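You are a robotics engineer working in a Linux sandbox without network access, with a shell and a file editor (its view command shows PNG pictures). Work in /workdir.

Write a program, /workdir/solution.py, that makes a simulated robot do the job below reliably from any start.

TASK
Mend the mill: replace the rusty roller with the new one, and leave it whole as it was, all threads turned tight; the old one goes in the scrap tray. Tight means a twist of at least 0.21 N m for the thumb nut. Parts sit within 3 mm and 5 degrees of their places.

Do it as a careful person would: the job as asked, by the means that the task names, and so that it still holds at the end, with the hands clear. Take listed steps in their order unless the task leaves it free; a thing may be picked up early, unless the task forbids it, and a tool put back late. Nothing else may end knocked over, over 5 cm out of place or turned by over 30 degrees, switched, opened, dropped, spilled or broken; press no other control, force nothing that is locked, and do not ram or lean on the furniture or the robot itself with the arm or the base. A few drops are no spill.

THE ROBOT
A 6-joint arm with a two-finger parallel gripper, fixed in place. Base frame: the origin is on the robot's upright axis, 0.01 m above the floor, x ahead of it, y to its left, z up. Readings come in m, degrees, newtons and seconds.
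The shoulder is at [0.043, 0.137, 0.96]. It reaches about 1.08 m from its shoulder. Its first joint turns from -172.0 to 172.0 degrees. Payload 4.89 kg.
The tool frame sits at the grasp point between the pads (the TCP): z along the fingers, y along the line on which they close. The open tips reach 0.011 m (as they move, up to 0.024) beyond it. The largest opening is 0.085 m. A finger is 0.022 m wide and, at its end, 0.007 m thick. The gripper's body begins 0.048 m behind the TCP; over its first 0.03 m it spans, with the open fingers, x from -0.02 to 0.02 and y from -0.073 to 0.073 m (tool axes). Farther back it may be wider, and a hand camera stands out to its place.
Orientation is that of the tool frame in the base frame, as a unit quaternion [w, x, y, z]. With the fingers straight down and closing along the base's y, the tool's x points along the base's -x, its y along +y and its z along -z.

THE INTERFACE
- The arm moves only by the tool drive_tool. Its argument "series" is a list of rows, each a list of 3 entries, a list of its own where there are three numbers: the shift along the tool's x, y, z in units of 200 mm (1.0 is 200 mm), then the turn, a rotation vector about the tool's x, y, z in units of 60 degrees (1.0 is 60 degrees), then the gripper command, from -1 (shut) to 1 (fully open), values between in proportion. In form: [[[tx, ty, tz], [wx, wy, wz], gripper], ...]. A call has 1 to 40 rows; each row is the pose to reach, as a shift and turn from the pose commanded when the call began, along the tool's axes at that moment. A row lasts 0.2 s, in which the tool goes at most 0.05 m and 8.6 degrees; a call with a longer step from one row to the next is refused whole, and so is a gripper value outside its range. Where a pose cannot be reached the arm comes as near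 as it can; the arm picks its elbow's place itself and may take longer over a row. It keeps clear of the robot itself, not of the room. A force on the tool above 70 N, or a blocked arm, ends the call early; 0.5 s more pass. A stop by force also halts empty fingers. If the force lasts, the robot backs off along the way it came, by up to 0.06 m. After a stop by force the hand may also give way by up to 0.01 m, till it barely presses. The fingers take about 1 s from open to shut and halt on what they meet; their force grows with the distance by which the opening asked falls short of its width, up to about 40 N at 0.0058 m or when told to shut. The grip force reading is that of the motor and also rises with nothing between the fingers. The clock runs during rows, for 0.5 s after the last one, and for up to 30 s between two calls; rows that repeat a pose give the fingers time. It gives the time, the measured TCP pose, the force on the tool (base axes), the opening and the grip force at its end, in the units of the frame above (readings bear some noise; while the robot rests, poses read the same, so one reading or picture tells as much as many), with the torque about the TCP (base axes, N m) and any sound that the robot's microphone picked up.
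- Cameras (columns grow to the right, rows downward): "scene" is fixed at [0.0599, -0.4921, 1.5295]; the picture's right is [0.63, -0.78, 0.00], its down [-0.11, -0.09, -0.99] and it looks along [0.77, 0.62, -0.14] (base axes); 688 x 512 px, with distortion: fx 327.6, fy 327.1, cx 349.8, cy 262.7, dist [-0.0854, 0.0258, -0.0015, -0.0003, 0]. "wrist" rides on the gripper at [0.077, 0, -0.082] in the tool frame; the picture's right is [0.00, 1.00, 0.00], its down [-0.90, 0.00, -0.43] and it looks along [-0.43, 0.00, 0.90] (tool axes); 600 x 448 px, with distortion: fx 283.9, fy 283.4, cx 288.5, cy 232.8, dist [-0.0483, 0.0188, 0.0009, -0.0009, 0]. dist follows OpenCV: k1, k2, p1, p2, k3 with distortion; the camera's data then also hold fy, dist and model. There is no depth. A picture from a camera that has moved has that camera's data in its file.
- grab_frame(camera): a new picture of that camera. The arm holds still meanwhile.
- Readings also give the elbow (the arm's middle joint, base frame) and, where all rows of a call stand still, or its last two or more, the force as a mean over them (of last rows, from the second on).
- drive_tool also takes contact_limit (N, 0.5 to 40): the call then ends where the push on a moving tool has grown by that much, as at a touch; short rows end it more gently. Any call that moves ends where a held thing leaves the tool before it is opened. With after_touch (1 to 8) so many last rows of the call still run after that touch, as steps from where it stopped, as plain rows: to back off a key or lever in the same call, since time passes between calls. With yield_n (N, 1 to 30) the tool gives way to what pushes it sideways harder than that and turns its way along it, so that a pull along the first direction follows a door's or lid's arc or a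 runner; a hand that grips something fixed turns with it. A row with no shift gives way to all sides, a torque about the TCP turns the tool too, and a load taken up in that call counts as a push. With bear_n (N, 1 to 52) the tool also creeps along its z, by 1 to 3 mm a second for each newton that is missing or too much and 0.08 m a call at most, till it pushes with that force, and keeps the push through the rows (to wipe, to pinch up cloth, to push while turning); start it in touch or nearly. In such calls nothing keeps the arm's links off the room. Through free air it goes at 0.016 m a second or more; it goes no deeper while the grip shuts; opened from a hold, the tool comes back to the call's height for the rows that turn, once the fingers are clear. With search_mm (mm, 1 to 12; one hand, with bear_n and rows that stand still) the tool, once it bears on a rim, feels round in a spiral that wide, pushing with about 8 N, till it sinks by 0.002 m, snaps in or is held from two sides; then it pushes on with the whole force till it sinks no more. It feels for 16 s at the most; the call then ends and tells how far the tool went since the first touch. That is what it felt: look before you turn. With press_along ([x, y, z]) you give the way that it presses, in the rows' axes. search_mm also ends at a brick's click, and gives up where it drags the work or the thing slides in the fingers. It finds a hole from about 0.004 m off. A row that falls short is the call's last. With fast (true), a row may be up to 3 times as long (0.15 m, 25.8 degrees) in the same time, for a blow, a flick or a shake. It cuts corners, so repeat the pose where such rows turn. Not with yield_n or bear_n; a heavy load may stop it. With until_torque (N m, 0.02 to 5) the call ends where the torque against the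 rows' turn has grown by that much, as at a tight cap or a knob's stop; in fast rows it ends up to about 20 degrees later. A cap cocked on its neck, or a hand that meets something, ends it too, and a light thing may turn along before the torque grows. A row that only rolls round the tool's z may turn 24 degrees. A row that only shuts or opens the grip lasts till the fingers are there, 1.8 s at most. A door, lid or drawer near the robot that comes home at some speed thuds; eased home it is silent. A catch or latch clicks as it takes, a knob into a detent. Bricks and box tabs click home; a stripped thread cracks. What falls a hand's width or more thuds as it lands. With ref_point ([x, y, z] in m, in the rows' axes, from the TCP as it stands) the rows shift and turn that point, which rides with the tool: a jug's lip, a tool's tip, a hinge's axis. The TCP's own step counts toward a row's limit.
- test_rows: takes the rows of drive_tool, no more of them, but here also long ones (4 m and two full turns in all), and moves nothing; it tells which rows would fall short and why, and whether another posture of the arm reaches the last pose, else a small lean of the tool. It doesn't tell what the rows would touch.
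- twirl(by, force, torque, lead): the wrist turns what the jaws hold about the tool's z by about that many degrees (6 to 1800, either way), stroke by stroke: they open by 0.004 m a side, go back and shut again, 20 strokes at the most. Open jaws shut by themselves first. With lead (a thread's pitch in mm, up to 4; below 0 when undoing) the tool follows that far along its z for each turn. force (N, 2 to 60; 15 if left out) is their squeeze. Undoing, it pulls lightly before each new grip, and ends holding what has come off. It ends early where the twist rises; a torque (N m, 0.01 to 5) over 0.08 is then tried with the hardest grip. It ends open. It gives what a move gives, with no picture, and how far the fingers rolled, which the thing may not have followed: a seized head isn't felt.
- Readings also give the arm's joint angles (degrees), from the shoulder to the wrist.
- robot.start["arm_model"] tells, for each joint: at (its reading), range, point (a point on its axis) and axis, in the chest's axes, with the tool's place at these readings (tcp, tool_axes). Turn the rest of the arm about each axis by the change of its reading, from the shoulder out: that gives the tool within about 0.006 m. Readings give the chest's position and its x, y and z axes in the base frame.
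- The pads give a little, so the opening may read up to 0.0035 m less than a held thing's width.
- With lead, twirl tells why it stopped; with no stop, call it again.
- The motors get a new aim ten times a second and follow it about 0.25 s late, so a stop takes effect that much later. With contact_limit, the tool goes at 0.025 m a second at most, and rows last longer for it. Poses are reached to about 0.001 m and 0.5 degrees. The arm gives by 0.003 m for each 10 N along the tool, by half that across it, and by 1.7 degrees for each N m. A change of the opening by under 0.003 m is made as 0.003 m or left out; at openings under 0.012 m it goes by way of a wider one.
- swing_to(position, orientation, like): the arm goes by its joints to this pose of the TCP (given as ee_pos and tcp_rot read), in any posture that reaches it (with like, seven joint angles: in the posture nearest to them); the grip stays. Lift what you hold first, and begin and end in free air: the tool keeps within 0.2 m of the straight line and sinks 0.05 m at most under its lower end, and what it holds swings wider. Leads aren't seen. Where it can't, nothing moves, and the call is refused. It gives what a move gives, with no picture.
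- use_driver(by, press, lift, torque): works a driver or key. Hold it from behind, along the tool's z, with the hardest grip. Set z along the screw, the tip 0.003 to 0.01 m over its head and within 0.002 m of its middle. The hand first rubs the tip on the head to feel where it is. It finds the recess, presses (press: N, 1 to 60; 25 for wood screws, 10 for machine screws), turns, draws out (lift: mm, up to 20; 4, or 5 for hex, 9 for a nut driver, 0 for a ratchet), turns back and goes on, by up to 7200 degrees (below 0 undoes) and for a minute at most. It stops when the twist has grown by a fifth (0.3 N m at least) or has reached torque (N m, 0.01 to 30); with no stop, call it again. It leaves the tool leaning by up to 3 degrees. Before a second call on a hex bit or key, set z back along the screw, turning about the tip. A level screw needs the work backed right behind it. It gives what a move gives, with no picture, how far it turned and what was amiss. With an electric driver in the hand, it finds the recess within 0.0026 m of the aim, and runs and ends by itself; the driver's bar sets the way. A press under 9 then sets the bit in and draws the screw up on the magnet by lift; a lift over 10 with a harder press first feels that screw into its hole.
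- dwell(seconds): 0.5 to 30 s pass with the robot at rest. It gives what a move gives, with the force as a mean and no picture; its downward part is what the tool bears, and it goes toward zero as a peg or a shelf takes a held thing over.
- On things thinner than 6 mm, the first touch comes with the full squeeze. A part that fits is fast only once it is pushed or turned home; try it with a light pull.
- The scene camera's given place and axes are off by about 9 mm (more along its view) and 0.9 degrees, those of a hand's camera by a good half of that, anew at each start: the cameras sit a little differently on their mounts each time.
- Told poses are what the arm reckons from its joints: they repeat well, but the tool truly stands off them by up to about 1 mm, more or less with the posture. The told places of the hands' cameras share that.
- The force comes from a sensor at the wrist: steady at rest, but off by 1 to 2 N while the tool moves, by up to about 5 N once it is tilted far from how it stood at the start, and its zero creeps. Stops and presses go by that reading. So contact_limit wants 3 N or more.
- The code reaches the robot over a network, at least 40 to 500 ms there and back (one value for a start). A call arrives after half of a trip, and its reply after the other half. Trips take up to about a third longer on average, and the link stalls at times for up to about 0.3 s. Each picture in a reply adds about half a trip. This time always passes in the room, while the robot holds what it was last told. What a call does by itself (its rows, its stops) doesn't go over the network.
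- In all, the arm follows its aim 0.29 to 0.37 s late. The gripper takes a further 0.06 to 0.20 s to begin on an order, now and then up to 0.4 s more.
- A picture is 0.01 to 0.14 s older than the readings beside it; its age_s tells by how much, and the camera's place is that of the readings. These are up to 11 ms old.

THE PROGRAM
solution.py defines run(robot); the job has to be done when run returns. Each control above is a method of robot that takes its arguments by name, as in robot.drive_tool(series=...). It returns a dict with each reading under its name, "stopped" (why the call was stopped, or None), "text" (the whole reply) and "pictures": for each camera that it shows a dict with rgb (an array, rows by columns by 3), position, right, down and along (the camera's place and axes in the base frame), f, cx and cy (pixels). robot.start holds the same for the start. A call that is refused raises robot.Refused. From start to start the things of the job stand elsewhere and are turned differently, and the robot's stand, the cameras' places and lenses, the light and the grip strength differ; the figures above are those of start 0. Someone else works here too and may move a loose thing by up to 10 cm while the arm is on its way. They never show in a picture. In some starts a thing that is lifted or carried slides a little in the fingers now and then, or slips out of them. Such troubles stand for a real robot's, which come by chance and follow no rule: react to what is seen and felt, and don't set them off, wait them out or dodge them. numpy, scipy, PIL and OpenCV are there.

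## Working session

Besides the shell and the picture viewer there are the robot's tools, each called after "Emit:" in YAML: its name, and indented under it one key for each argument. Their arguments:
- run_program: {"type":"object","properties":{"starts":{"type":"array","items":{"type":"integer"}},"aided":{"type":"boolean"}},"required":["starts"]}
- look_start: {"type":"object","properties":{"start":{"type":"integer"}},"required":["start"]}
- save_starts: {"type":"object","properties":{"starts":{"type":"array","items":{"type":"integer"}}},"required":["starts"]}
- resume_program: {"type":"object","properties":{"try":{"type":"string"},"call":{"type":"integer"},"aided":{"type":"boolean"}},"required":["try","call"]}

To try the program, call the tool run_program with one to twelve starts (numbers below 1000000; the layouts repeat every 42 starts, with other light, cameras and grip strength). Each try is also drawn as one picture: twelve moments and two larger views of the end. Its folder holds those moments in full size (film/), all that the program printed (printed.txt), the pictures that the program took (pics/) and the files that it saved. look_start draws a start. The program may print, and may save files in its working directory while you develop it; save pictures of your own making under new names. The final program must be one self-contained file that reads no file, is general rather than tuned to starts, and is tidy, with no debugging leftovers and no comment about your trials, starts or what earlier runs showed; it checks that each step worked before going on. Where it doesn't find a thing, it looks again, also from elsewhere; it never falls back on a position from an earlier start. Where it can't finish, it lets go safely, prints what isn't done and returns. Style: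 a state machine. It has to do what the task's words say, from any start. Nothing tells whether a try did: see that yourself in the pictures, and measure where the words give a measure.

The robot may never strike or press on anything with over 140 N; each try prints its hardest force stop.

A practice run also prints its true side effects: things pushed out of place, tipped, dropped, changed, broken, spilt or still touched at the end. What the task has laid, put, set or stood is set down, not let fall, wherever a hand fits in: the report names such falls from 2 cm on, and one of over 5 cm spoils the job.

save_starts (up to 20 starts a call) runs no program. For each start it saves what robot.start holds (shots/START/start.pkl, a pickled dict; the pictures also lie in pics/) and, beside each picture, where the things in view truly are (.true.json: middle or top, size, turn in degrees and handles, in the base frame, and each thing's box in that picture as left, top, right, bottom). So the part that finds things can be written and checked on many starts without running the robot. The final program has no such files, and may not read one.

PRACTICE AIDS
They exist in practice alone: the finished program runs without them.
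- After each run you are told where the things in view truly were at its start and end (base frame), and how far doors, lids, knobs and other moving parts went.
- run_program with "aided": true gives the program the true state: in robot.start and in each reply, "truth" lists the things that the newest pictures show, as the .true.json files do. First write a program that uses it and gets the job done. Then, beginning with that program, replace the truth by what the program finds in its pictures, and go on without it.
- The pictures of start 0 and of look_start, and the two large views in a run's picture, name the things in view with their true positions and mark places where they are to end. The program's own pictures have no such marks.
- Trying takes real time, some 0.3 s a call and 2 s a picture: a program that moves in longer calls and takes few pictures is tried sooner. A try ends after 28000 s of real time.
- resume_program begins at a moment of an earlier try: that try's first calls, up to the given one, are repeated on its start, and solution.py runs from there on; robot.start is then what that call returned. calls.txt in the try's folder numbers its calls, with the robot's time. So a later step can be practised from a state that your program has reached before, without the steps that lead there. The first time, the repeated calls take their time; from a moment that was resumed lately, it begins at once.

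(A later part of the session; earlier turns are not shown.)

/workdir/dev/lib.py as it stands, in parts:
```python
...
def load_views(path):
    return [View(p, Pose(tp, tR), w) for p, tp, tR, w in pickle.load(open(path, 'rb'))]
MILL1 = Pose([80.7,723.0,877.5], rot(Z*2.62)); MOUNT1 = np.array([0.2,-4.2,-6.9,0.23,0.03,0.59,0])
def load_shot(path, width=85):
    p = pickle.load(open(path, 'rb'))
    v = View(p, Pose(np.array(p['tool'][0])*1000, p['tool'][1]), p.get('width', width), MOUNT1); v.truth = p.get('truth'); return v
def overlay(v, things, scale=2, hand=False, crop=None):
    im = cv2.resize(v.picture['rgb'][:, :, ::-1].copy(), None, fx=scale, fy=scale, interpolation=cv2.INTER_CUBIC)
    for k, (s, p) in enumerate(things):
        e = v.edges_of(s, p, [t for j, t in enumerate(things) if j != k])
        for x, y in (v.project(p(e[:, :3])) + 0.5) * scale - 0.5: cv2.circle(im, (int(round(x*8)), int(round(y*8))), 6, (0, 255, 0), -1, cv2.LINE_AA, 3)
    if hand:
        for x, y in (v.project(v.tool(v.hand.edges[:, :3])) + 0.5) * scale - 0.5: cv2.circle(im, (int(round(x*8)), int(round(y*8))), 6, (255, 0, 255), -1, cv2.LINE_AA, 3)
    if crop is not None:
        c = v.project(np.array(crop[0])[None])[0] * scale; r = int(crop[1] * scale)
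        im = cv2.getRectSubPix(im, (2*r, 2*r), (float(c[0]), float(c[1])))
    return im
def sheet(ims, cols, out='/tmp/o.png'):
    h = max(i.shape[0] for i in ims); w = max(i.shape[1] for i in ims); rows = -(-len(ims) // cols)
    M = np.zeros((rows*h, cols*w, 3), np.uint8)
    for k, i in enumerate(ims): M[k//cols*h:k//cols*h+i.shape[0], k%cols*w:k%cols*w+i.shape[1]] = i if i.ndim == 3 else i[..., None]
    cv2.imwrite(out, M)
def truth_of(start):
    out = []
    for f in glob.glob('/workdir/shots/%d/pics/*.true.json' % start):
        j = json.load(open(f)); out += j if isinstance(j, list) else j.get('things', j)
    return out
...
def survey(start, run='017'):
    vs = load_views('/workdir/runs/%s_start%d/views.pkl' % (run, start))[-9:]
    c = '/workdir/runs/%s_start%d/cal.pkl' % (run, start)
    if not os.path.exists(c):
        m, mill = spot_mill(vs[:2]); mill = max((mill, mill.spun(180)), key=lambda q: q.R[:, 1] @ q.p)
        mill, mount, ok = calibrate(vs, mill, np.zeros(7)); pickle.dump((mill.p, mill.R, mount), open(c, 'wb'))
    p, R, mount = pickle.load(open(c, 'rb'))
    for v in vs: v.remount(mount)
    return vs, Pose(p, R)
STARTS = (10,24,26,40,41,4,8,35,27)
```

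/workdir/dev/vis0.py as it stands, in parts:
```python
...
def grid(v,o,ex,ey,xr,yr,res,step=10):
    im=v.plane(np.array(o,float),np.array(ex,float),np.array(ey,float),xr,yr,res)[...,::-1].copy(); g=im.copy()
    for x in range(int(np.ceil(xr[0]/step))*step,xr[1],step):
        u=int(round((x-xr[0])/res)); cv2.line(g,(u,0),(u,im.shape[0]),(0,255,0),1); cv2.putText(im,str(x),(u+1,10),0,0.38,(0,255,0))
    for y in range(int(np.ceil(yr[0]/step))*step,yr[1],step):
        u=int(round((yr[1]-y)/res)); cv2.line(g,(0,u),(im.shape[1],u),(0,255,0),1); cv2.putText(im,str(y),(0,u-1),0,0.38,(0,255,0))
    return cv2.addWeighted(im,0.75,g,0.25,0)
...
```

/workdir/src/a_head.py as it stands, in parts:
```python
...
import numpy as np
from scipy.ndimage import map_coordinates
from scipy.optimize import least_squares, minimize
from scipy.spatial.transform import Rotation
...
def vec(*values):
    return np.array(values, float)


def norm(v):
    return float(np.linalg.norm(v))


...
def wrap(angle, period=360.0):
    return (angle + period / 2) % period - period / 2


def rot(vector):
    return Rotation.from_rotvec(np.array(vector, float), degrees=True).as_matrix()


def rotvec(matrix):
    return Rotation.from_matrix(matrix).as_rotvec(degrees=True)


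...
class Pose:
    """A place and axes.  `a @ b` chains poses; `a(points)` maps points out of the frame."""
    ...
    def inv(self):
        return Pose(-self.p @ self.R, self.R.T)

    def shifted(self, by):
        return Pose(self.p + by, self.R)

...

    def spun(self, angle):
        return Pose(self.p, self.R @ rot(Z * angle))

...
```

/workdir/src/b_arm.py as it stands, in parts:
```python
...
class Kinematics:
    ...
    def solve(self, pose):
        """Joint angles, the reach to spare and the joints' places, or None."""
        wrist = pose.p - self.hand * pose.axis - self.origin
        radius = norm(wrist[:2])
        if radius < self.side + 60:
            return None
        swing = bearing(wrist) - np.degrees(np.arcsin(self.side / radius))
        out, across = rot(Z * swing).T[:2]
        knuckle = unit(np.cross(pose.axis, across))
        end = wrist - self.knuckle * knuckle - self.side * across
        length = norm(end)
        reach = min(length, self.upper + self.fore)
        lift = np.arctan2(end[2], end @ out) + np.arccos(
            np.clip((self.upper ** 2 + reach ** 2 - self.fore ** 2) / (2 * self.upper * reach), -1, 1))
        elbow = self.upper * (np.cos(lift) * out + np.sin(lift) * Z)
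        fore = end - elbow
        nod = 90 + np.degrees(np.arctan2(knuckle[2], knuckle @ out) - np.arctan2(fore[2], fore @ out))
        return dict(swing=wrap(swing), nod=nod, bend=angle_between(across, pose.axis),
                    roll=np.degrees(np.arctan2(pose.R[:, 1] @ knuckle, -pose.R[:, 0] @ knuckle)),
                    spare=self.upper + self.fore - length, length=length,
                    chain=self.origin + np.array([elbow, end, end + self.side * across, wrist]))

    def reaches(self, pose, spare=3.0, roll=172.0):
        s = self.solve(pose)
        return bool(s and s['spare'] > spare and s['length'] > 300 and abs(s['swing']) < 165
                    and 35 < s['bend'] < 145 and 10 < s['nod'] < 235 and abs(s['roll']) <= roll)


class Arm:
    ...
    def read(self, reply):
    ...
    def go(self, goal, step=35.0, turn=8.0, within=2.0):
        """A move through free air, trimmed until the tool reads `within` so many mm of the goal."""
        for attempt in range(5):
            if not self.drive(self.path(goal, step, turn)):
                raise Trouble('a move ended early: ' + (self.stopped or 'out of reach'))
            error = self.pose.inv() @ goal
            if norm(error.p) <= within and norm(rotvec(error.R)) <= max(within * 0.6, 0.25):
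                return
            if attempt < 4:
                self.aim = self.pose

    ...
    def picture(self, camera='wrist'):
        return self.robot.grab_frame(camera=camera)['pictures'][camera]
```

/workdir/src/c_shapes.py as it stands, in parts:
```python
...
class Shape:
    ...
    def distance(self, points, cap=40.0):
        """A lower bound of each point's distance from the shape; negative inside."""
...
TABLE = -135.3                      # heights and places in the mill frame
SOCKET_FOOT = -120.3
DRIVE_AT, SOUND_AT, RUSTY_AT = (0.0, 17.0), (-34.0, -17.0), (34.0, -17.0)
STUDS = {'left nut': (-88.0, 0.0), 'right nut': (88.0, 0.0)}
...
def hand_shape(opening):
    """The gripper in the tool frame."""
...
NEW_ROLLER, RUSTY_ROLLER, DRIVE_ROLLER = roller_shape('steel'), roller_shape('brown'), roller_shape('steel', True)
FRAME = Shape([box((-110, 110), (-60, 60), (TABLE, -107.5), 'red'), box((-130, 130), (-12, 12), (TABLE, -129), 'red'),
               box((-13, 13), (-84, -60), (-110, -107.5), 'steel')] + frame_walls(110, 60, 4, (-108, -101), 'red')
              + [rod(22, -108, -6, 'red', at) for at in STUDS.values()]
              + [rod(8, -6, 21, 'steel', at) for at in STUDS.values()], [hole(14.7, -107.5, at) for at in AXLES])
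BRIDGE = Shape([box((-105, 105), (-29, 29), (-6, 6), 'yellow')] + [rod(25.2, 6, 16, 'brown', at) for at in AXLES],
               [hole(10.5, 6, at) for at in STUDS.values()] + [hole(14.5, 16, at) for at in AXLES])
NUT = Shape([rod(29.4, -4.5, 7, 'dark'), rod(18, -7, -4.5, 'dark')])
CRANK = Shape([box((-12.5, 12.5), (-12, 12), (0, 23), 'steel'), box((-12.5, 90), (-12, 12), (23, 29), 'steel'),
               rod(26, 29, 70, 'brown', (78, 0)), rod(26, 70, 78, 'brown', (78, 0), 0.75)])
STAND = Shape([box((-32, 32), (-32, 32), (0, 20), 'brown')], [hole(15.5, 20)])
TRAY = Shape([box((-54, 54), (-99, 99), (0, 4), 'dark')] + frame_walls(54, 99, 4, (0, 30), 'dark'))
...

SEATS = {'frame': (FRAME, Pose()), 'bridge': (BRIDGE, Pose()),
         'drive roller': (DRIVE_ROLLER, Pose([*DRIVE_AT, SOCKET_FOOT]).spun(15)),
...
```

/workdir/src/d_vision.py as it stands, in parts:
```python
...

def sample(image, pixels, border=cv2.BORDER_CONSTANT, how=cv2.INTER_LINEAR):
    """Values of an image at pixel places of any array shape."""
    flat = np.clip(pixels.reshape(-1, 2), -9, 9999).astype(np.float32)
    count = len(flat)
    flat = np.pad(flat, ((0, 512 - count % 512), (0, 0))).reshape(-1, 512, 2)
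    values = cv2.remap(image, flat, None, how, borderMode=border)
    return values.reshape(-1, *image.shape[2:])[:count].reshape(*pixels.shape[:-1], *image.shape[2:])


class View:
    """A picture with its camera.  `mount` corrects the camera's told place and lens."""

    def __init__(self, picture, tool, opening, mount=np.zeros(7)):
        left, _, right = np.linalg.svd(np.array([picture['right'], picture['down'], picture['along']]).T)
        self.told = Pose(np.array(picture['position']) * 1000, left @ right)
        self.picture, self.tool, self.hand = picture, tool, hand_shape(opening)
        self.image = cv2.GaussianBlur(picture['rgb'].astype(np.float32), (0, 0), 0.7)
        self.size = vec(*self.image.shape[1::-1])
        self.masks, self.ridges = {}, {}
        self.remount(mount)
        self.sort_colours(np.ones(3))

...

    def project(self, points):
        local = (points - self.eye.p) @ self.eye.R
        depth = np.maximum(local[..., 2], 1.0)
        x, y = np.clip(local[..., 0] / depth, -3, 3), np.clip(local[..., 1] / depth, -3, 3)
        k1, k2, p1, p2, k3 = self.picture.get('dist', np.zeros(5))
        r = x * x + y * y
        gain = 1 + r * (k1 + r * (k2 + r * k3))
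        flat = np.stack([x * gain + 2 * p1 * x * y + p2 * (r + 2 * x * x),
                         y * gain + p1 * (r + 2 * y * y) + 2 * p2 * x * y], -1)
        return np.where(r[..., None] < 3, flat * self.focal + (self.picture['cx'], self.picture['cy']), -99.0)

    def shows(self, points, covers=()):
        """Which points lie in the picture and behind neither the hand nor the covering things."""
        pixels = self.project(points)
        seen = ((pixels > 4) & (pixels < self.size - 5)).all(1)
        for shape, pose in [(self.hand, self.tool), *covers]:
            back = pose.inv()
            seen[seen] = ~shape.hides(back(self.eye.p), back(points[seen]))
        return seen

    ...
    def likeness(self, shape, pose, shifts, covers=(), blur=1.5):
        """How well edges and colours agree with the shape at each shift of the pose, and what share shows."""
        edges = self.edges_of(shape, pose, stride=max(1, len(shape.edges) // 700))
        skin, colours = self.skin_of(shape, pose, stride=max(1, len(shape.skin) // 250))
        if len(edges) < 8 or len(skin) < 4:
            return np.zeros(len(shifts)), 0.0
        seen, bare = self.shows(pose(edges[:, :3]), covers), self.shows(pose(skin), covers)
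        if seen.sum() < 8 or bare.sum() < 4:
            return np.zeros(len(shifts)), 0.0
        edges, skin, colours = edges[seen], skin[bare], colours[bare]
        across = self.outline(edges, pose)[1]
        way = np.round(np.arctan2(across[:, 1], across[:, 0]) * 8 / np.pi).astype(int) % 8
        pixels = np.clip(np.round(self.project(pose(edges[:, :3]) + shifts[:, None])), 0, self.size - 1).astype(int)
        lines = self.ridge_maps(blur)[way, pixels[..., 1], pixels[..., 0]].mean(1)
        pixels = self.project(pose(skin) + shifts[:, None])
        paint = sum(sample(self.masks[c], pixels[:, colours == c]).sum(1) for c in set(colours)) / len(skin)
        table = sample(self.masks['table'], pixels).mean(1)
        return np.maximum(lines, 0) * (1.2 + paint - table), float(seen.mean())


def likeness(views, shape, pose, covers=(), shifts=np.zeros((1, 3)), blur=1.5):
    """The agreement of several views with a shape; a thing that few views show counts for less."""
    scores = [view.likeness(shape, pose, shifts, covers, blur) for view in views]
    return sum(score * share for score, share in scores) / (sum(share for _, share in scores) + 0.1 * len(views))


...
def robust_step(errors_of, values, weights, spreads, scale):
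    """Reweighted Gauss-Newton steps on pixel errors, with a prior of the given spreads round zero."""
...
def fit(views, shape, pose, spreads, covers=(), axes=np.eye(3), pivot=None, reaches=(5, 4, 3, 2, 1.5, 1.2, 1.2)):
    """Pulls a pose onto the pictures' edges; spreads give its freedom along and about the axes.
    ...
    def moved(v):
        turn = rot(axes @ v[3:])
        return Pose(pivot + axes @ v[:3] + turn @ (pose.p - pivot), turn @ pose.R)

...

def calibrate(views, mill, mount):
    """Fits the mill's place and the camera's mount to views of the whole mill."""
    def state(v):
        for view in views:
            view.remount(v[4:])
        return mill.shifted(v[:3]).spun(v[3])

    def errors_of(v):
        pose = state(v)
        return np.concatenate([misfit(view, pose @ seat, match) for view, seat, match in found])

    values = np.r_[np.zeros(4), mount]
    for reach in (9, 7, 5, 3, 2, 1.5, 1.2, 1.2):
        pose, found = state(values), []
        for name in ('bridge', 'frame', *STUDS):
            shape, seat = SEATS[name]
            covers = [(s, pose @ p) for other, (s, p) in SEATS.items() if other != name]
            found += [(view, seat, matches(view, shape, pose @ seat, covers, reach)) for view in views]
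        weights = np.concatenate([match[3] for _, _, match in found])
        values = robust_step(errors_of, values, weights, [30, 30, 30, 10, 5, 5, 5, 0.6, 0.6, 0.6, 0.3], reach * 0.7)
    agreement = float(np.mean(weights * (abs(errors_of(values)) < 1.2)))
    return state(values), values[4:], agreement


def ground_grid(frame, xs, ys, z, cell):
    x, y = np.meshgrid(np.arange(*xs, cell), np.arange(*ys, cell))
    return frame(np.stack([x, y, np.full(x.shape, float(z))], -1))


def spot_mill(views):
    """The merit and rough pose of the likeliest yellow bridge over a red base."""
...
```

```bash
cd /workdir && python - <<'EOF'
import re
def sub(f, a, b, n=1):
    s = open(f).read(); assert s.count(a) >= 1, (f, a); open(f, 'w').write(s.replace(a, b))
sub('src/a_head.py', "from scipy.ndimage import map_coordinates\nfrom scipy.optimize import least_squares, minimize", "from scipy.optimize import minimize")
sub('src/a_head.py', "    def spun(self, angle):", """    def backed(self, distance):
        return self.shifted(-distance * self.axis)

    def towards(self, other, share):
        return Pose(self.p + share * (other.p - self.p), rot(share * rotvec(other.R @ self.R.T)) @ self.R)

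    def turned(self, vector, pivot):
        return Pose(pivot + rot(vector) @ (self.p - pivot), rot(vector) @ self.R)

    def spun(self, angle):""")
sub('src/b_arm.py', "return dict(swing=wrap(swing), nod=nod,", "return dict(swing=wrap(swing), lift=np.degrees(lift), nod=nod,")
sub('src/b_arm.py', "abs(s['swing']) < 165\n", "abs(s['swing']) < 165 and s['lift'] < 90\n")
sub('src/b_arm.py', """            if attempt < 4:
                self.aim = self.pose""", """            if attempt < 4:
                self.aim = self.aim.towards(self.pose, 1.0 if norm(error.p) > 2 else 0.6)""")
sub('src/c_shapes.py', open('src/c_shapes.py').read()[open('src/c_shapes.py').read().index("SEATS = {"):], '''SHAPES = {'frame': FRAME, 'bridge': BRIDGE, 'drive roller': DRIVE_ROLLER, 'sound roller': NEW_ROLLER,
          'rusty roller': RUSTY_ROLLER, 'new roller': NEW_ROLLER, 'crank': CRANK, 'left nut': NUT, 'right nut': NUT,
          'stand': STAND, 'tray': TRAY}
SEATS = {'frame': Pose(), 'bridge': Pose(), 'drive roller': Pose([*DRIVE_AT, SOCKET_FOOT]).spun(15),
         'sound roller': Pose([*SOUND_AT, SOCKET_FOOT]), 'rusty roller': Pose([*RUSTY_AT, SOCKET_FOOT]),
         'crank': Pose([*DRIVE_AT, 16.3]).spun(-75), **{name: Pose([*at, 13]) for name, at in STUDS.items()}}

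# How each shape may rest: the turn from upright, the yaws to try, and how far it may tilt from there.
ROUND = range(0, 360, 15)
ROLLER_RESTS = [(Y * 0, (0, 10, 20), 0.1)] + [(Y * tilt, ROUND, 5.0) for tilt in (85.5, 70, 55, 102)]
RESTS = {NEW_ROLLER: ROLLER_RESTS, RUSTY_ROLLER: ROLLER_RESTS,
         NUT: [(Y * 0, (0,), 0.1), (Y * 90, ROUND, 2.0)],
         CRANK: [(Y * 16, ROUND, 1.0), (X * 90, ROUND, 1.0), (X * -90, ROUND, 1.0)],
         BRIDGE: [(Y * 0, range(0, 360, 6), 0.1)],
         STAND: [(Y * 0, range(0, 90, 10), 0.1)], TRAY: [(Y * 0, range(0, 180, 6), 0.1)]}


def resting(shape, turn, place):
    """The pose with the given axes, its middle over the place and its lowest point at the place's height."""
    middle = turn @ shape.middle
    return Pose(place - vec(middle[0], middle[1], (shape.corners @ turn[2]).min()), turn)
''')
v = 'src/d_vision.py'
s = open(v).read()
a = s.index("    def __init__(self, picture, tool"); b = s.index("    def project(self")
s = s[:a] + '''    def __init__(self, picture, riders, mount, gains=None):
        left, _, right = np.linalg.svd(np.array([picture['right'], picture['down'], picture['along']]).T)
        self.told = Pose(np.array(picture['position']) * 1000, left @ right)
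        self.picture, self.riders = picture, riders
        self.image = cv2.GaussianBlur(picture['rgb'].astype(np.float32), (0, 0), 0.7)
        self.size = vec(*self.image.shape[1::-1])
        self.ridges = {}
        self.remount(mount)
        self.sort_colours(FINGER_COLOUR / self.finger_colour() if gains is None else gains)

    def remount(self, mount):
        self.eye = self.told @ Pose(mount[:3], rot(mount[3:6]))
        self.focal = vec(self.picture['f'], self.picture.get('fy', self.picture['f'])) * (1 + mount[6] / 100)

    def finger_colour(self):
        hand, tool = self.riders[0]
        pixels = self.project(tool(hand.skin[hand.skin[:, 2] > -55, :3]))
        colours = sample(self.image, pixels[((pixels > 0) & (pixels < self.size - 1)).all(1)])
        return colours[colours.sum(1) <= np.percentile(colours.sum(1), 60)].mean(0) + 0.1

    def sort_colours(self, gains):
        balanced = self.image * np.float32(gains / gains.mean() / 255)
        hue, sat, value = cv2.split(cv2.cvtColor(balanced, cv2.COLOR_RGB2HSV))
        hue = wrap(hue - 120) + 120
        bright = np.percentile(value[:int(self.size[1] * 0.65)], 60)
        masks = dict(yellow=(hue > 35) & (hue < 66) & (sat > 0.4) & (value > 0.2),
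                     red=(hue > -25) & (hue < 11) & (sat > 0.4) & (value > 0.1),
                     brown=(hue > 8) & (hue < 40) & (sat > 0.2) & (value > 0.1),
                     table=(abs(hue - 210) < 22) & (sat > 0.2) & (value > 0.25 * bright),
                     dark=(value < 0.6 * bright) & (sat < 0.25),
                     steel=(sat < 0.2) & (value > 0.4 * bright))
        self.masks = {name: mask.astype(np.float32) for name, mask in masks.items()}

''' + s[b:]
s = s.replace('class View:\n    """A picture with its camera.  `mount` corrects the camera\'s told place and lens."""',
 'class View:\n    """A picture with its camera and what rides on the tool.\n\n    `mount` corrects the camera\'s told place and lens; `gains` balance its colours.\n    """')
s = s.replace("def sample(image", "FINGER_COLOUR, TABLE_COLOUR = vec(1.05, 1.0, 0.95), vec(0.78, 1.0, 1.2)     # in neutral light\n\n\ndef sample(image")
s = s.replace("[(self.hand, self.tool), *covers]", "[*self.riders, *covers]")
s = s.replace('''        pixels = np.clip(np.round(self.project(pose(edges[:, :3]) + shifts[:, None])), 0, self.size - 1).astype(int)
''', '''        pixels = np.clip(self.swept(pose(edges[:, :3]), shifts) + 0.5, 0, np.float32(self.size - 1)).astype(np.int32)
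''').replace("pixels = self.project(pose(skin) + shifts[:, None])", "pixels = self.swept(pose(skin), shifts)")
s = s.replace("    def shows(self, points", '''    def swept(self, points, shifts):
        """The points' pixels under each of many small shifts."""
        pixels = self.project(points + np.vstack([np.eye(3), np.zeros(3)])[:, None]).astype(np.float32)
        return pixels[3] + np.tensordot(np.float32(shifts), pixels[:3] - pixels[3], 1)

    def shows(self, points''')
s = s.replace('''        turn = rot(axes @ v[3:])
        return Pose(pivot + axes @ v[:3] + turn @ (pose.p - pivot), turn @ pose.R)''', '''        return pose.turned(axes @ v[3:], pivot).shifted(axes @ v[:3])''')
s = s.replace('''def calibrate(views, mill, mount):''', '''def calibrate(views, mill, mount, height_spread):''')
s = s.replace('''            shape, seat = SEATS[name]
            covers = [(s, pose @ p) for other, (s, p) in SEATS.items() if other != name]
''', '''            shape, seat = SHAPES[name], SEATS[name]
            covers = [(SHAPES[other], pose @ SEATS[other]) for other in SEATS if other != name]
''').replace('''        values = robust_step(errors_of, values, weights, [30, 30, 30, 10, 5, 5, 5, 0.6, 0.6, 0.6, 0.3], reach * 0.7)''', '''        values = robust_step(errors_of, values, weights, spreads, reach * 0.7)''')
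s = s.replace("    values = np.r_[np.zeros(4), mount]\n", "    values, spreads = np.r_[np.zeros(4), mount], [30, 30, height_spread, 10, 5, 5, 5, 0.6, 0.6, 0.6, 0.3]\n")
open(v, 'w').write(s)
s = open('dev/lib.py').read()
s = s.replace("View(p, Pose(tp, tR), w)", "View(p, [(hand_shape(w), Pose(tp, tR))], np.zeros(7))").replace("View(p, Pose(np.array(p['tool'][0])*1000, p['tool'][1]), p.get('width', width), MOUNT1)", "View(p, [(hand_shape(p.get('width', width)), Pose(np.array(p['tool'][0])*1000, p['tool'][1]))], MOUNT1)").replace("v.tool(v.hand.edges[:, :3])", "v.riders[0][1](v.riders[0][0].edges[:, :3])").replace("np.zeros(7)); pickle", "np.zeros(7), 30); pickle")
open('dev/lib.py','w').write(s)
EOF
cat > dev/ed.py <<'EOF'
def sub(f, a, b):
    f = '/workdir/src/' + f if '/' not in f else f
    s = open(f).read(); assert s.count(a) == 1, (f, s.count(a), a); open(f, 'w').write(s.replace(a, b))
def between(f, a, b, new):
    f = '/workdir/src/' + f if '/' not in f else f
    s = open(f).read(); i = s.index(a); j = s.index(b, i + 1) if b else len(s); open(f, 'w').write(s[:i] + new + s[j:])
EOF
cat > src/e_bench.py <<'EOF'


# ---------------------------------------------------------------- what stands where

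CELL = 5.0
CHART_X, CHART_Y = (-600, 700), (-450, 450)


def disc(diameter):
    cells = int(diameter / CELL) // 2 * 2 + 1
    return cv2.getStructuringElement(cv2.MORPH_ELLIPSE, (cells, cells))


def opened(mask, diameter):
    return cv2.morphologyEx(mask.astype(np.uint8), cv2.MORPH_OPEN, disc(diameter)) > 0


def depth_inside(mask):
    return cv2.distanceTransform(mask.astype(np.uint8), cv2.DIST_L2, 5) * CELL


class Bench:
    """The poses of the known things, and a chart of the table top and of the clutter on it."""

    def __init__(self, mill):
        self.mill, self.floor = mill, mill.p[2] + TABLE
        self.poses = {name: mill @ seat for name, seat in SEATS.items()}
        self.grid = ground_grid(mill, CHART_X, CHART_Y, TABLE, CELL)
        self.top = np.ones(self.grid.shape[:2], bool)
        self.clutter = np.zeros(self.top.shape, np.float32)

    def things(self, *skip):
        return [(SHAPES[name], pose) for name, pose in self.poses.items() if name not in skip]

    def cells(self, points):
        return (self.mill.inv()(points)[..., :2] - (CHART_X[0], CHART_Y[0])) / CELL

    def colour_gains(self, views):
        """The white balance that gives the table round the mill its colour in neutral light."""
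        ring = ground_grid(self.mill, (-280, 280), (-160, 100), TABLE, 15).reshape(-1, 3)
        colours = [sample(view.image, view.project(ring[view.shows(ring, self.things())])) for view in views]
        return TABLE_COLOUR / np.median(np.vstack(colours), 0)

    def votes(self, views, height, *skip):
        """For each cell at this height, how many views see table there, and how many something unknown."""
        points = self.grid + Z * height
        bare = taken = 0.0
        for view in views:
            shown = view.shows(points.reshape(-1, 3), self.things(*skip)).reshape(self.top.shape)
            shown = cv2.erode(shown.astype(np.uint8), disc(25))
            table = sample(view.masks['table'], view.project(points))
            bare, taken = bare + shown * table, taken + shown * (1 - table)
        return bare, taken

    def chart(self, views, least):
        """Charts the table top.  Unknown things at least so wide count as clutter that rises steeply to the back."""
        bare, taken = self.votes(views, 0)
        blocked = opened((taken >= bare) & (self.free_radius(np.ones_like(self.top)) > 25), least)
        self.top = ~blocked
        rise, on_table = np.zeros(blocked.shape, np.float32), np.zeros(blocked.shape[1], bool)
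        for row in range(1, len(blocked)):
            on_table |= (bare[row] > taken[row]) & self.top[row]
            rise[row] = (rise[row - 1] + 3 * CELL) * (blocked[row] & on_table)
        self.clutter = cv2.dilate(np.minimum(rise, 300), disc(35))

    def free_radius(self, area, *skip):
        """For each cell, the distance to the nearest known thing or to the area's edge."""
        free = area.astype(np.uint8)
        for shape, pose in self.things(*skip):
            cv2.fillConvexPoly(free, cv2.convexHull(np.round(self.cells(pose(shape.corners))).astype(np.int32)), 0)
        return depth_inside(free)

    def strangers(self, views, *skip):
        """Places on the table where something unknown shows, the stoutest first."""
        bare, taken = self.votes(views, 10, *skip)
        stout = cv2.GaussianBlur(depth_inside((taken > 2.5 * bare + 0.5) & (depth_inside(self.top) > 10)), (0, 0), 1)
        places = []
        while stout.max() > 7 and len(places) < 24:
            row, column = np.unravel_index(stout.argmax(), stout.shape)
            places.append(self.grid[row, column])
            cv2.circle(stout, (int(column), int(row)), int(40 / CELL), 0, -1)
        return places

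    def find(self, name, views, places):
        """The best fit of a thing resting near one of the places: its pose and its merit."""
        shape, covers = SHAPES[name], self.things(name)
        shifts = ground_grid(Pose(), (-32, 33), (-32, 33), 0, 4).reshape(-1, 3)
        chosen = [self.best_views(views, place, covers) for place in places]
        best = (None, 0.0)
        for turn, yaws, play in RESTS[shape]:
            guesses = []
            for place, near in zip(places, chosen):
                for yaw in yaws:
                    pose = resting(shape, rot(Z * yaw) @ rot(turn), place)
                    scores = likeness(near[:3], shape, pose, covers, shifts, blur=2.0)
                    guesses.append((scores.max(), pose.shifted(shifts[scores.argmax()]), near))
            for _, pose, near in sorted(guesses, key=lambda guess: -guess[0])[:4]:
                pose = self.settle(name, near, pose, play)
                merit = float(likeness(near, shape, pose, covers, blur=1.0)[0])
                if merit > best[1]:
                    best = (pose, merit)
            if best[1] > SURE:
                break
        return best

    def settle(self, name, views, pose, play):
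        """Fits a resting thing; a lying roller is tried at several turns of its teeth."""
        shape = SHAPES[name]
        rolls = 'roller' in name and pose.tilt > 20
        fits = [fit(views, shape, pose.spun(spin), [5, 5, 0.2 + play, play, play, 8], self.things(name))
                for spin in ((0, 10, 20) if rolls else (0,))]
        return max(fits, key=lambda found: found[1])[0]

    @staticmethod
    def best_views(views, place, covers):
        probes = place + vec(*[(x, y, z) for x in (-30, 0, 30) for y in (-30, 0, 30) for z in (10, 60)])
        return sorted(views, key=lambda view: norm(view.eye.p - place) - 600 * view.shows(probes, covers).mean())[:4]

    def clearance(self, bodies, skip=(), cap=30.0):
        """The least distance from the bodies to the clutter and to the known things, up to the cap."""
        least = cap
        for shape, pose in bodies:
            cloud = pose(shape.cloud)
            heights = sample(self.clutter, self.cells(cloud))
            if heights.any():
                least = min(least, (cloud[:, 2] - self.floor - heights)[heights > 0].min())
            for other, place in self.things(*skip):
                if norm(pose(shape.middle) - place(other.middle)) < shape.radius + other.radius + cap:
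                    least = min(least, gap(shape, pose, other, place, cap))
        return float(least)


def gap(shape, pose, other, place, cap=30.0):
    """The distance between two shapes, up to the cap."""
    between = place.inv() @ pose
    least = other.distance(between(shape.cloud), cap).min()
    return least if least >= cap else min(least, shape.distance(between.inv()(other.cloud), cap).min())
SURE = 9
EOF
cat > /tmp/t.py <<'EOF'
exec(open('/workdir/dev/lib.py').read())
ims=[]
for s in STARTS:
    vs, mill = survey(s); g0 = FINGER_COLOUR/vs[0].finger_colour(); m = spot_mill(vs[:2])[0]
    b = Bench(mill); g = b.colour_gains(vs)
    for v in vs: v.sort_colours(g)
    t=time.time(); b.chart(vs, 160); pl = b.strangers(vs); print(s, round(m,2), g/g[1], g0/g0[1], len(pl), round(time.time()-t,1))
    bare, taken = b.votes(vs, 10)
    im = np.dstack([255*bare/(bare+taken+1e-3), b.clutter*0.5+60*~b.top, 255*taken/(bare+taken+1e-3)]).astype(np.uint8)
    for p in pl: cv2.circle(im, tuple(b.cells(p).round().astype(int).tolist()), 1, (255,255,255), -1)
    ims.append(cv2.resize(im[::-1], None, fx=1.6, fy=1.6))
sheet(ims,3)
EOF
python /tmp/t.py
```

```text
10 1.11 [0.93 1.   1.  ] [0.93 1.   0.97] 24 0.8
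24 1.11 [0.95 1.   1.03] [0.97 1.   0.99] 24 0.7
26 1.18 [0.91 1.   1.03] [0.91 1.   1.05] 24 0.7
40 1.13 [1.01 1.   1.02] [1.05 1.   0.97] 24 0.7
41 0.75 [0.8  1.   1.16] [0.77 1.   1.25] 24 0.7
4 1.11 [0.94 1.   1.06] [0.97 1.   1.03] 24 0.7
8 1.11 [0.98 1.   1.03] [0.98 1.   1.02] 24 0.7
35 1.11 [0.94 1.   1.06] [0.96 1.   1.02] 24 0.7
27 1.09 [0.94 1.   1.07] [0.94 1.   1.05] 24 0.8
```

View /tmp/o.png

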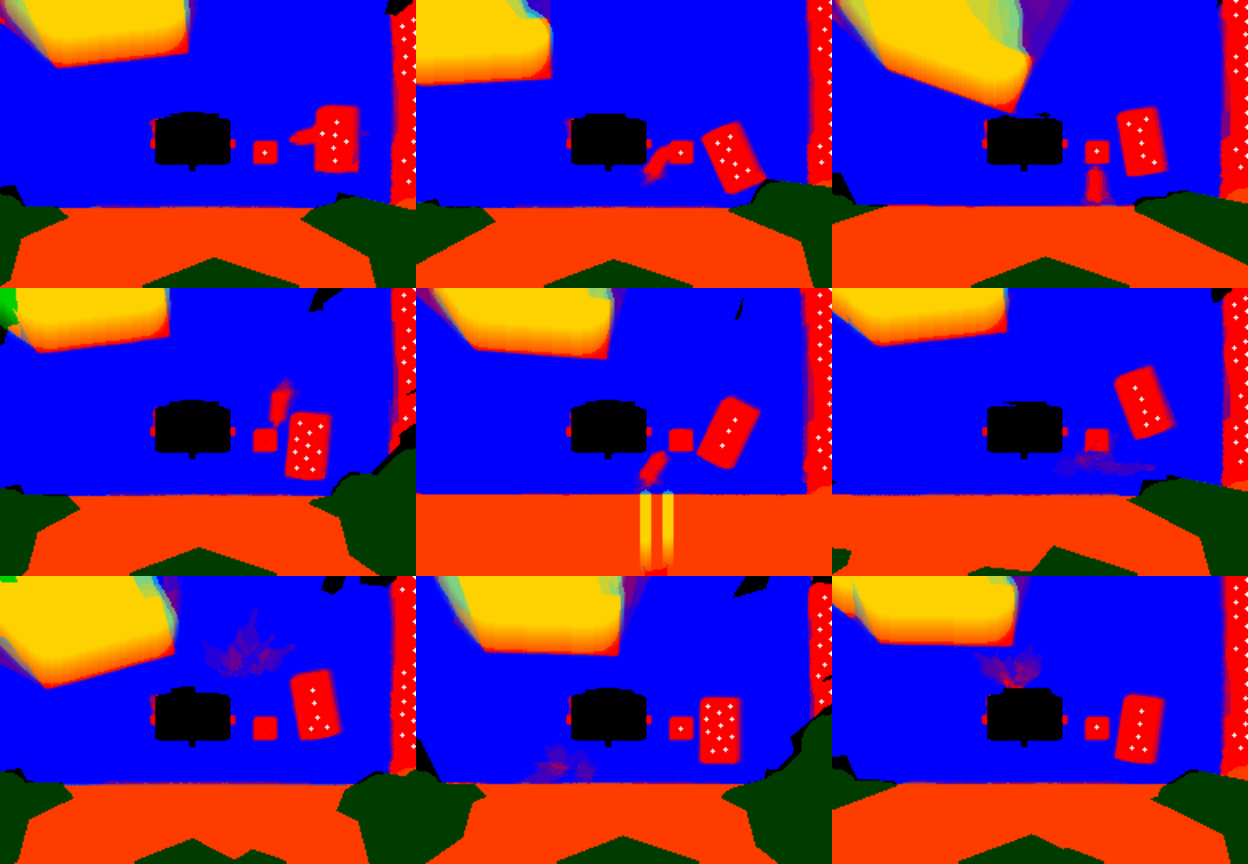

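```bash
cd /workdir && python - <<'EOF'
exec(open('dev/ed.py').read())
between('e_bench.py', "    def chart(self", "    def free_radius", '''    def chart(self, views, least):
        """Charts the table top.  Unknown things at least so wide count as clutter that rises steeply to the back."""
        bare, taken = self.votes(views, 0)
        _, labels, stats, _ = cv2.connectedComponentsWithStats(opened(bare > taken, 25).astype(np.uint8))
        table = np.zeros(labels.shape, np.uint8)
        cv2.fillConvexPoly(table, cv2.convexHull(cv2.findNonZero(np.uint8(labels == 1 + stats[1:, 4].argmax()))), 1)
        blocked = opened((taken >= bare) & (self.free_radius(np.ones_like(table)) > 30), least)
        self.top = (table > 0) & ~blocked
        behind_edge = np.maximum.accumulate(depth_inside(table) > 15)
        rise = np.zeros(blocked.shape, np.float32)
        for row in range(1, len(blocked)):
            rise[row] = (rise[row - 1] + 3 * CELL) * (blocked[row] & behind_edge[row])
        self.clutter = cv2.dilate(np.minimum(rise, 300), disc(35))

''')
between('e_bench.py', "    def strangers(self", "    def find(", '''    def strangers(self, views, height, *skip):
        """Places on the table over which something unknown shows at this height, the stoutest first."""
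        bare, taken = self.votes(views, height, *skip)
        odd = (taken > 2.5 * bare + 0.5 + (height > 50)) & (depth_inside(self.top) > 10)
        stout = cv2.GaussianBlur(depth_inside(odd), (0, 0), 1)
        places = []
        while stout.max() > 8 and len(places) < 16:
            row, column = np.unravel_index(stout.argmax(), stout.shape)
            places.append(self.grid[row, column])
            cv2.circle(stout, (int(column), int(row)), int(40 / CELL), 0, -1)
        return places

''')
between('e_bench.py', "    def votes(self", "    def chart(", '''    def votes(self, views, height, *skip):
        """For each cell at this height, how many views see table through it, and how many something unknown."""
        points = self.grid + Z * height
        bare = taken = 0.0
        for view in views:
            behind = view.eye.p + (points - view.eye.p) * (view.eye.p[2] - self.floor) / (view.eye.p[2] - points[0, 0, 2])
            shown = view.shows(behind.reshape(-1, 3), self.things(*skip)).reshape(self.top.shape).astype(np.uint8)
            if height:
                shown &= sample(np.uint8(self.top), self.cells(behind))
            shown = cv2.erode(shown, disc(25))
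            table = sample(view.masks['table'], view.project(points))
            bare, taken = bare + shown * table, taken + shown * (1 - table)
        return bare, taken

''')
between('e_bench.py', "    def find(", "    def settle(", '''    def find(self, name, views, hints=()):
        """The best fit of a resting thing, near the hints or where something unknown shows: pose and merit."""
        shape, covers = SHAPES[name], self.things(name)
        shifts = ground_grid(Pose(), (-32, 33), (-32, 33), 0, 4).reshape(-1, 3)
        best, places = (None, 0.0), {}
        for turn, yaws, play in RESTS[shape]:
            height = 98 if 'roller' in name and not turn.any() else 10
            if height not in places:
                places[height] = [(place, self.best_views(views, place, covers))
                                  for place in [*hints, *self.strangers(views, height, name)]]
            guesses = []
            for place, near in places[height]:
                for yaw in yaws:
                    pose = resting(shape, rot(Z * yaw) @ rot(turn), place)
                    scores = likeness(near[:3], shape, pose, covers, shifts, blur=2.0)
                    guesses.append((scores.max(), pose.shifted(shifts[scores.argmax()]), near))
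            for _, pose, near in sorted(guesses, key=lambda guess: -guess[0])[:4]:
                pose = self.settle(name, near, pose, play)
                merit = float(likeness(near, shape, pose, covers, blur=1.0)[0])
                LOG.append((round(_,2), round(merit,2), round(pose.tilt)))
                if merit > best[1]:
                    best = (pose, merit)
            if best[1] > SURE:
                break
        return best

''')
sub('d_vision.py', "(hue < 66)", "(hue < 75)")
sub('c_shapes.py', "(-130, 130), (-12, 12)", "(-138, 138), (-13, 13)")
sub('e_bench.py', "SURE = 9", "SURE = 9; LOG=[]")
EOF
cat > /tmp/t.py <<'EOF'
exec(open('/workdir/dev/lib.py').read())
ims=[]
for s in STARTS:
    vs, mill = survey(s); m = spot_mill(vs[:2])[0]
    b = Bench(mill); g = b.colour_gains(vs)
    for v in vs: v.sort_colours(g)
    b.chart(vs, 160); print(s, round(m,2), end=' ')
    for n in ('tray','stand','new roller'):
        t=time.time(); LOG.clear(); p, m = b.find(n, vs); b.poses[n]=p; q = mill.inv() @ p
        print(n[:3], round(m,2), q.p.round(1), round(q.yaw), round(q.tilt), '%.0fs'%(time.time()-t), end=' ')
    tr = [t for t in truth_of(s) if t['name']=='roller']
    print(min([(norm(p([0,0,68])-np.array(t['centre'])*1000), t['tilt']) for t in tr], default=None)); print('    ', ' '.join('%.2f/%.2f/%d'%l for l in LOG[::2]))
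    b.chart(vs, 25)
    v = b.best_views(vs, p([0,0,68])*(1,1,0)+Z*b.floor, b.things('new roller'))[0]
    ims.append(overlay(v, b.things(), 2, crop=(p([0,0,68]), 110)))
sheet(ims,3)
EOF
python /tmp/t.py
```

```text
10 1.11 tra 0.6 [ 440.5    7.3 -134.5] 177 0 9s sta 1.09 [ 225.1  -30.6 -135.2] 90 0 1s new 0.47 [ 304.    10.4 -125.9] 30 63 8s (1.8634214271616294, 64)
     0.23/0.34/82 0.17/0.21/84 0.25/0.47/65 0.20/0.26/68 0.26/0.47/63 0.18/0.31/46 0.23/0.30/104 0.18/0.20/107
24 1.11 tra 0.81 [ 379.8  -49.4 -134.8] -156 0 9s sta 1.03 [ 225.   -30.4 -135.2] 90 0 1s new 0.42 [ 182.   -14.1 -113.4] -41 87 8s (1.6049817941751308, 86)
     0.24/0.42/85 0.13/0.20/91 0.19/0.25/75 0.12/0.09/67 0.17/0.16/60 0.14/0.14/55 0.17/0.42/87 0.13/0.13/103
26 1.18 tra 0.88 [ 359.9   -0.3 -134.7] -171 0 9s sta 1.05 [ 225.2  -30.2 -135.4] 90 0 1s new 0.4 [ 216.   -76.3 -115.9] -141 85 8s (3.710228982493153, 85)
     0.25/0.39/84 0.23/0.40/83 0.18/0.26/73 0.16/0.18/72 0.14/0.13/57 0.13/0.15/59 0.20/0.20/97 0.17/0.21/96
40 1.13 tra 0.89 [ 353.9  -49.7 -134.1] 174 0 9s sta 1.14 [ 225.1  -30.3 -135.4] 0 0 1s new 0.4 [ 253.7    9.1 -114.4] 162 87 8s (2.0160884286110377, 85)
     0.23/0.39/86 0.20/0.40/86 0.17/0.22/74 0.16/0.23/72 0.12/0.10/54 0.11/0.17/63 0.19/0.28/97 0.18/0.29/95
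41 0.8 tra 0.76 [ 367.4   -8.4 -135.6] 153 0 9s sta 1.14 [ 224.9  -30.2 -135.7] 0 0 1s new 0.45 [ 168.5  -66.  -114.9] -45 86 8s (2.1490245485297255, 86)
     0.29/0.42/85 0.15/0.18/81 0.21/0.31/78 0.15/0.17/71 0.18/0.16/54 0.13/0.11/55 0.21/0.45/86 0.14/0.16/99
4 1.11 tra 0.78 [ 365.6   81.7 -134.1] -160 0 9s sta 0.94 [ 224.9  -30.4 -135.5] 180 0 1s new 0.46 [ 191.7  -94.7 -134.1] -152 0 1s (1.289551002532159, 0)
     0.30/0.45/0 0.16/0.46/0
8 1.11 tra 0.86 [ 376.2   37.6 -134.9] -170 0 9s sta 1.08 [ 225.   -30.5 -135.7] 90 0 1s new 0.25 [ 134.9  115.3 -134.5] 114 0 1s (1.5135786382148941, 0)
     0.15/0.25/0 0.11/0.25/0
35 1.11 tra 0.91 [ 341.2  -38.9 -133.7] 179 0 7s sta 1.14 [ 225.1  -30.4 -135.2] 90 0 1s new 0.4 [-101.2 -144.9 -134.7] 56 0 1s (2.354838794222419, 0)
     0.28/0.40/0 0.19/0.40/0
27 1.09 tra 0.89 [ 351.5  -35.  -134.5] 171 0 9s sta 1.1 [ 224.8  -30.4 -135.3] 0 0 1s new 0.29 [ -34.4   98.4 -134.7] 6 0 1s (1.914710856893728, 0)
     0.17/0.29/0 0.13/0.29/0
```

View /tmp/o.png

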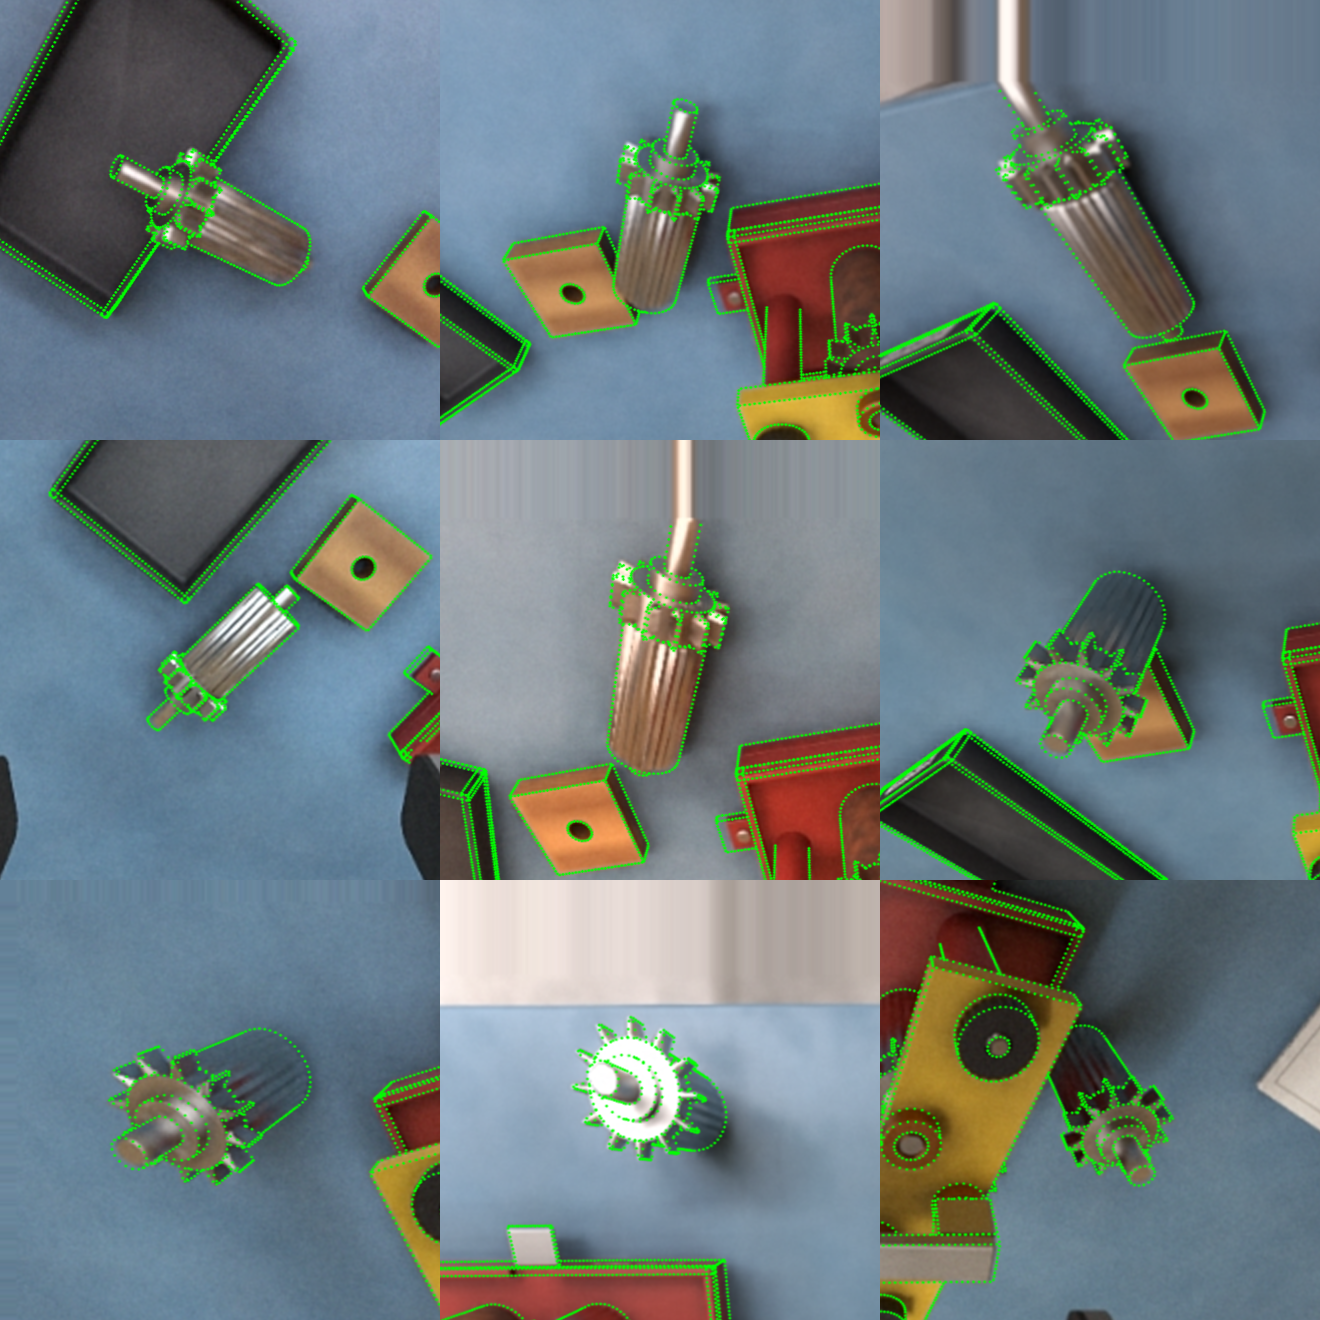

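```bash
cd /workdir && grep -h -i -E "roll|twist" runs/016_start1/printed.txt runs/008_start1/printed.txt runs/007_start1/printed.txt | cut -c1-420 | head -14; tail -30 runs/016_start1/solution.py | cut -c1-200
```

```text
twirl None [-88.5  -0.2  34.8] F [-0.4 -0.4  0.9] [ 0.02 -0.13  0.  ] 44.4 ['fingers rolled: 1060.0', 'strokes: 7']
twirl None [-88.2   0.3  31.4] F [-0.4  0.1 -1. ] [-0.02 -0.06  0.01] 44.4 ['fingers rolled: 900.0', 'strokes: 6']
twirl None [-88.4   0.1  30.4] F [-0.2 -0.6 -0.9] [ 0.08 -0.06  0.03] 44.1 ['fingers rolled: 200.0', 'strokes: 4', 'stopped: the twist at the wrist rose to the torque asked for']
twirl 256.9 [-88.2, 0.3, 37.4] [0.1, 0.1, 0.3] [-0.03, 0.0, 0.01] 0.0435 0.2 ['mean force: [-0.03, -0.26, 0.25]', 'fingers rolled: -860.0', 'strokes: 6']
twirl 290.2 [-88.7, 0.1, 43.8] [0.6, -0.4, -0.7] [0.05, 0.08, -0.02] 0.0288 42.6 ['fingers rolled: -360.0', 'strokes: 3', 'stopped: it has come off its thread and is still held']
twirl 375.1 [87.6, 0.3, 33.8] [-0.1, -0.4, -0.7] [0.04, -0.03, 0.0] 0.0444 0.0 ['mean force: [-0.24, -0.4, -0.67]', 'fingers rolled: -710.0', 'strokes: 5']
twirl 441.1 [87.7, -0.0, 36.2] [0.8, -0.6, -0.3] [0.07, 0.1, -0.01] 0.0444 0.0 ['mean force: [0.7, -0.54, -0.33]', 'fingers rolled: -720.0', 'strokes: 5']
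twirl 507.8 [87.7, 0.2, 39.7] [-0.3, -0.7, 0.1] [0.09, -0.05, -0.01] 0.0444 0.1 ['mean force: [-0.29, -0.82, 0.07]', 'fingers rolled: -720.0', 'strokes: 5']
twirl 100.3 [-88.5, -0.2, 31.8] [-0.9, 0.0, -0.2] [-0.02, -0.12, -0.01] 0.0435 0.0 None ['mean force: [-0.5, -0.1, -0.15]', 'fingers rolled: -360.0', 'strokes: 4']
twirl 141.4 [-88.5, 0.0, 32.9] [-0.4, 0.4, -0.3] [-0.06, -0.07, -0.01] 0.0435 0.0 None ['mean force: [-0.57, 0.25, 0.04]', 'fingers rolled: -360.0', 'strokes: 4']
twirl 183.8 [-88.5, 0.2, 34.0] [0.1, -0.5, 0.7] [0.07, 0.02, 0.0] 0.0435 0.1 None ['mean force: [-0.01, -0.57, 0.53]', 'fingers rolled: -360.0', 'strokes: 4']

import pickle
np.set_printoptions(suppress=True, linewidth=200, precision=2)
def setup(robot):
    global a, MILL, N
    a = Arm(robot); N = [0]
    MILL = Pose([80.7,723.0,877.5], rot(Z*2.62))
def W(x, y, z, h=None, p=0):
    q = MILL @ Pose([x,y,z], down(h or 0, p))
    return q if h is not None else Pose(q.p, a.aim.R)
def P(t, r=None):
    q = MILL.inv() @ a.pose
    print(t, r, q.p.round(1), 'F', a.force.round(1), a.torque, round(a.width,1), [l[:120] for l in a.text.split('\n') if l.split(':')[0] not in ('clock','mean force','ee_pos','tcp_rot','contact_force'
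def shot():
    rep = a.robot.grab_frame(camera='wrist'); pic = dict(rep['pictures']['wrist']); pic['tool'] = (a.pose.p/1000, a.pose.R); pic['truth'] = rep.get('truth'); pic['width'] = a.width
    pickle.dump(pic, open('shot_%03d.pkl' % N[0], 'wb')); N[0] += 1
    return pic
def TR(*names):
    print('   ', [(t['name'], MILL.inv()(np.array(t['centre'])*1000).round(1).tolist(), t['yaw']-3, t['tilt']) for t in shot()['truth'] if any(n in t['name'] for n in names) and 'centre' in t])

def run(robot):
    setup(robot)
    a.go(W(-88,0,80))
    for (x, y), sx, f in (((-227.3,100.5), -88, 20), ((170.7,91.3), 88, 40)):
        a.opening = 45; a.go(W(x,y,80,90)); a.go(W(x,y,-90,90), within=0.5); a.feel(W(x,y,-110)); a.jaws(0); a.go(W(x,y,80))
        a.go(W(sx,0,80));  a.go(W(sx,0,52), within=0.5); TR('nut'); P('nut', a.feel(W(sx,0,30), limit=4, step=1)); TR('nut')
        for k in range(6):
            a.read(robot.twirl(by=1800, force=f, lead=1.25, torque=0.3)); a.aim = a.pose; P('twirl'); TR('nut')
            if 'stopped' in a.text: break
        a.opening = 45; a.go(W(sx,0,80))
```

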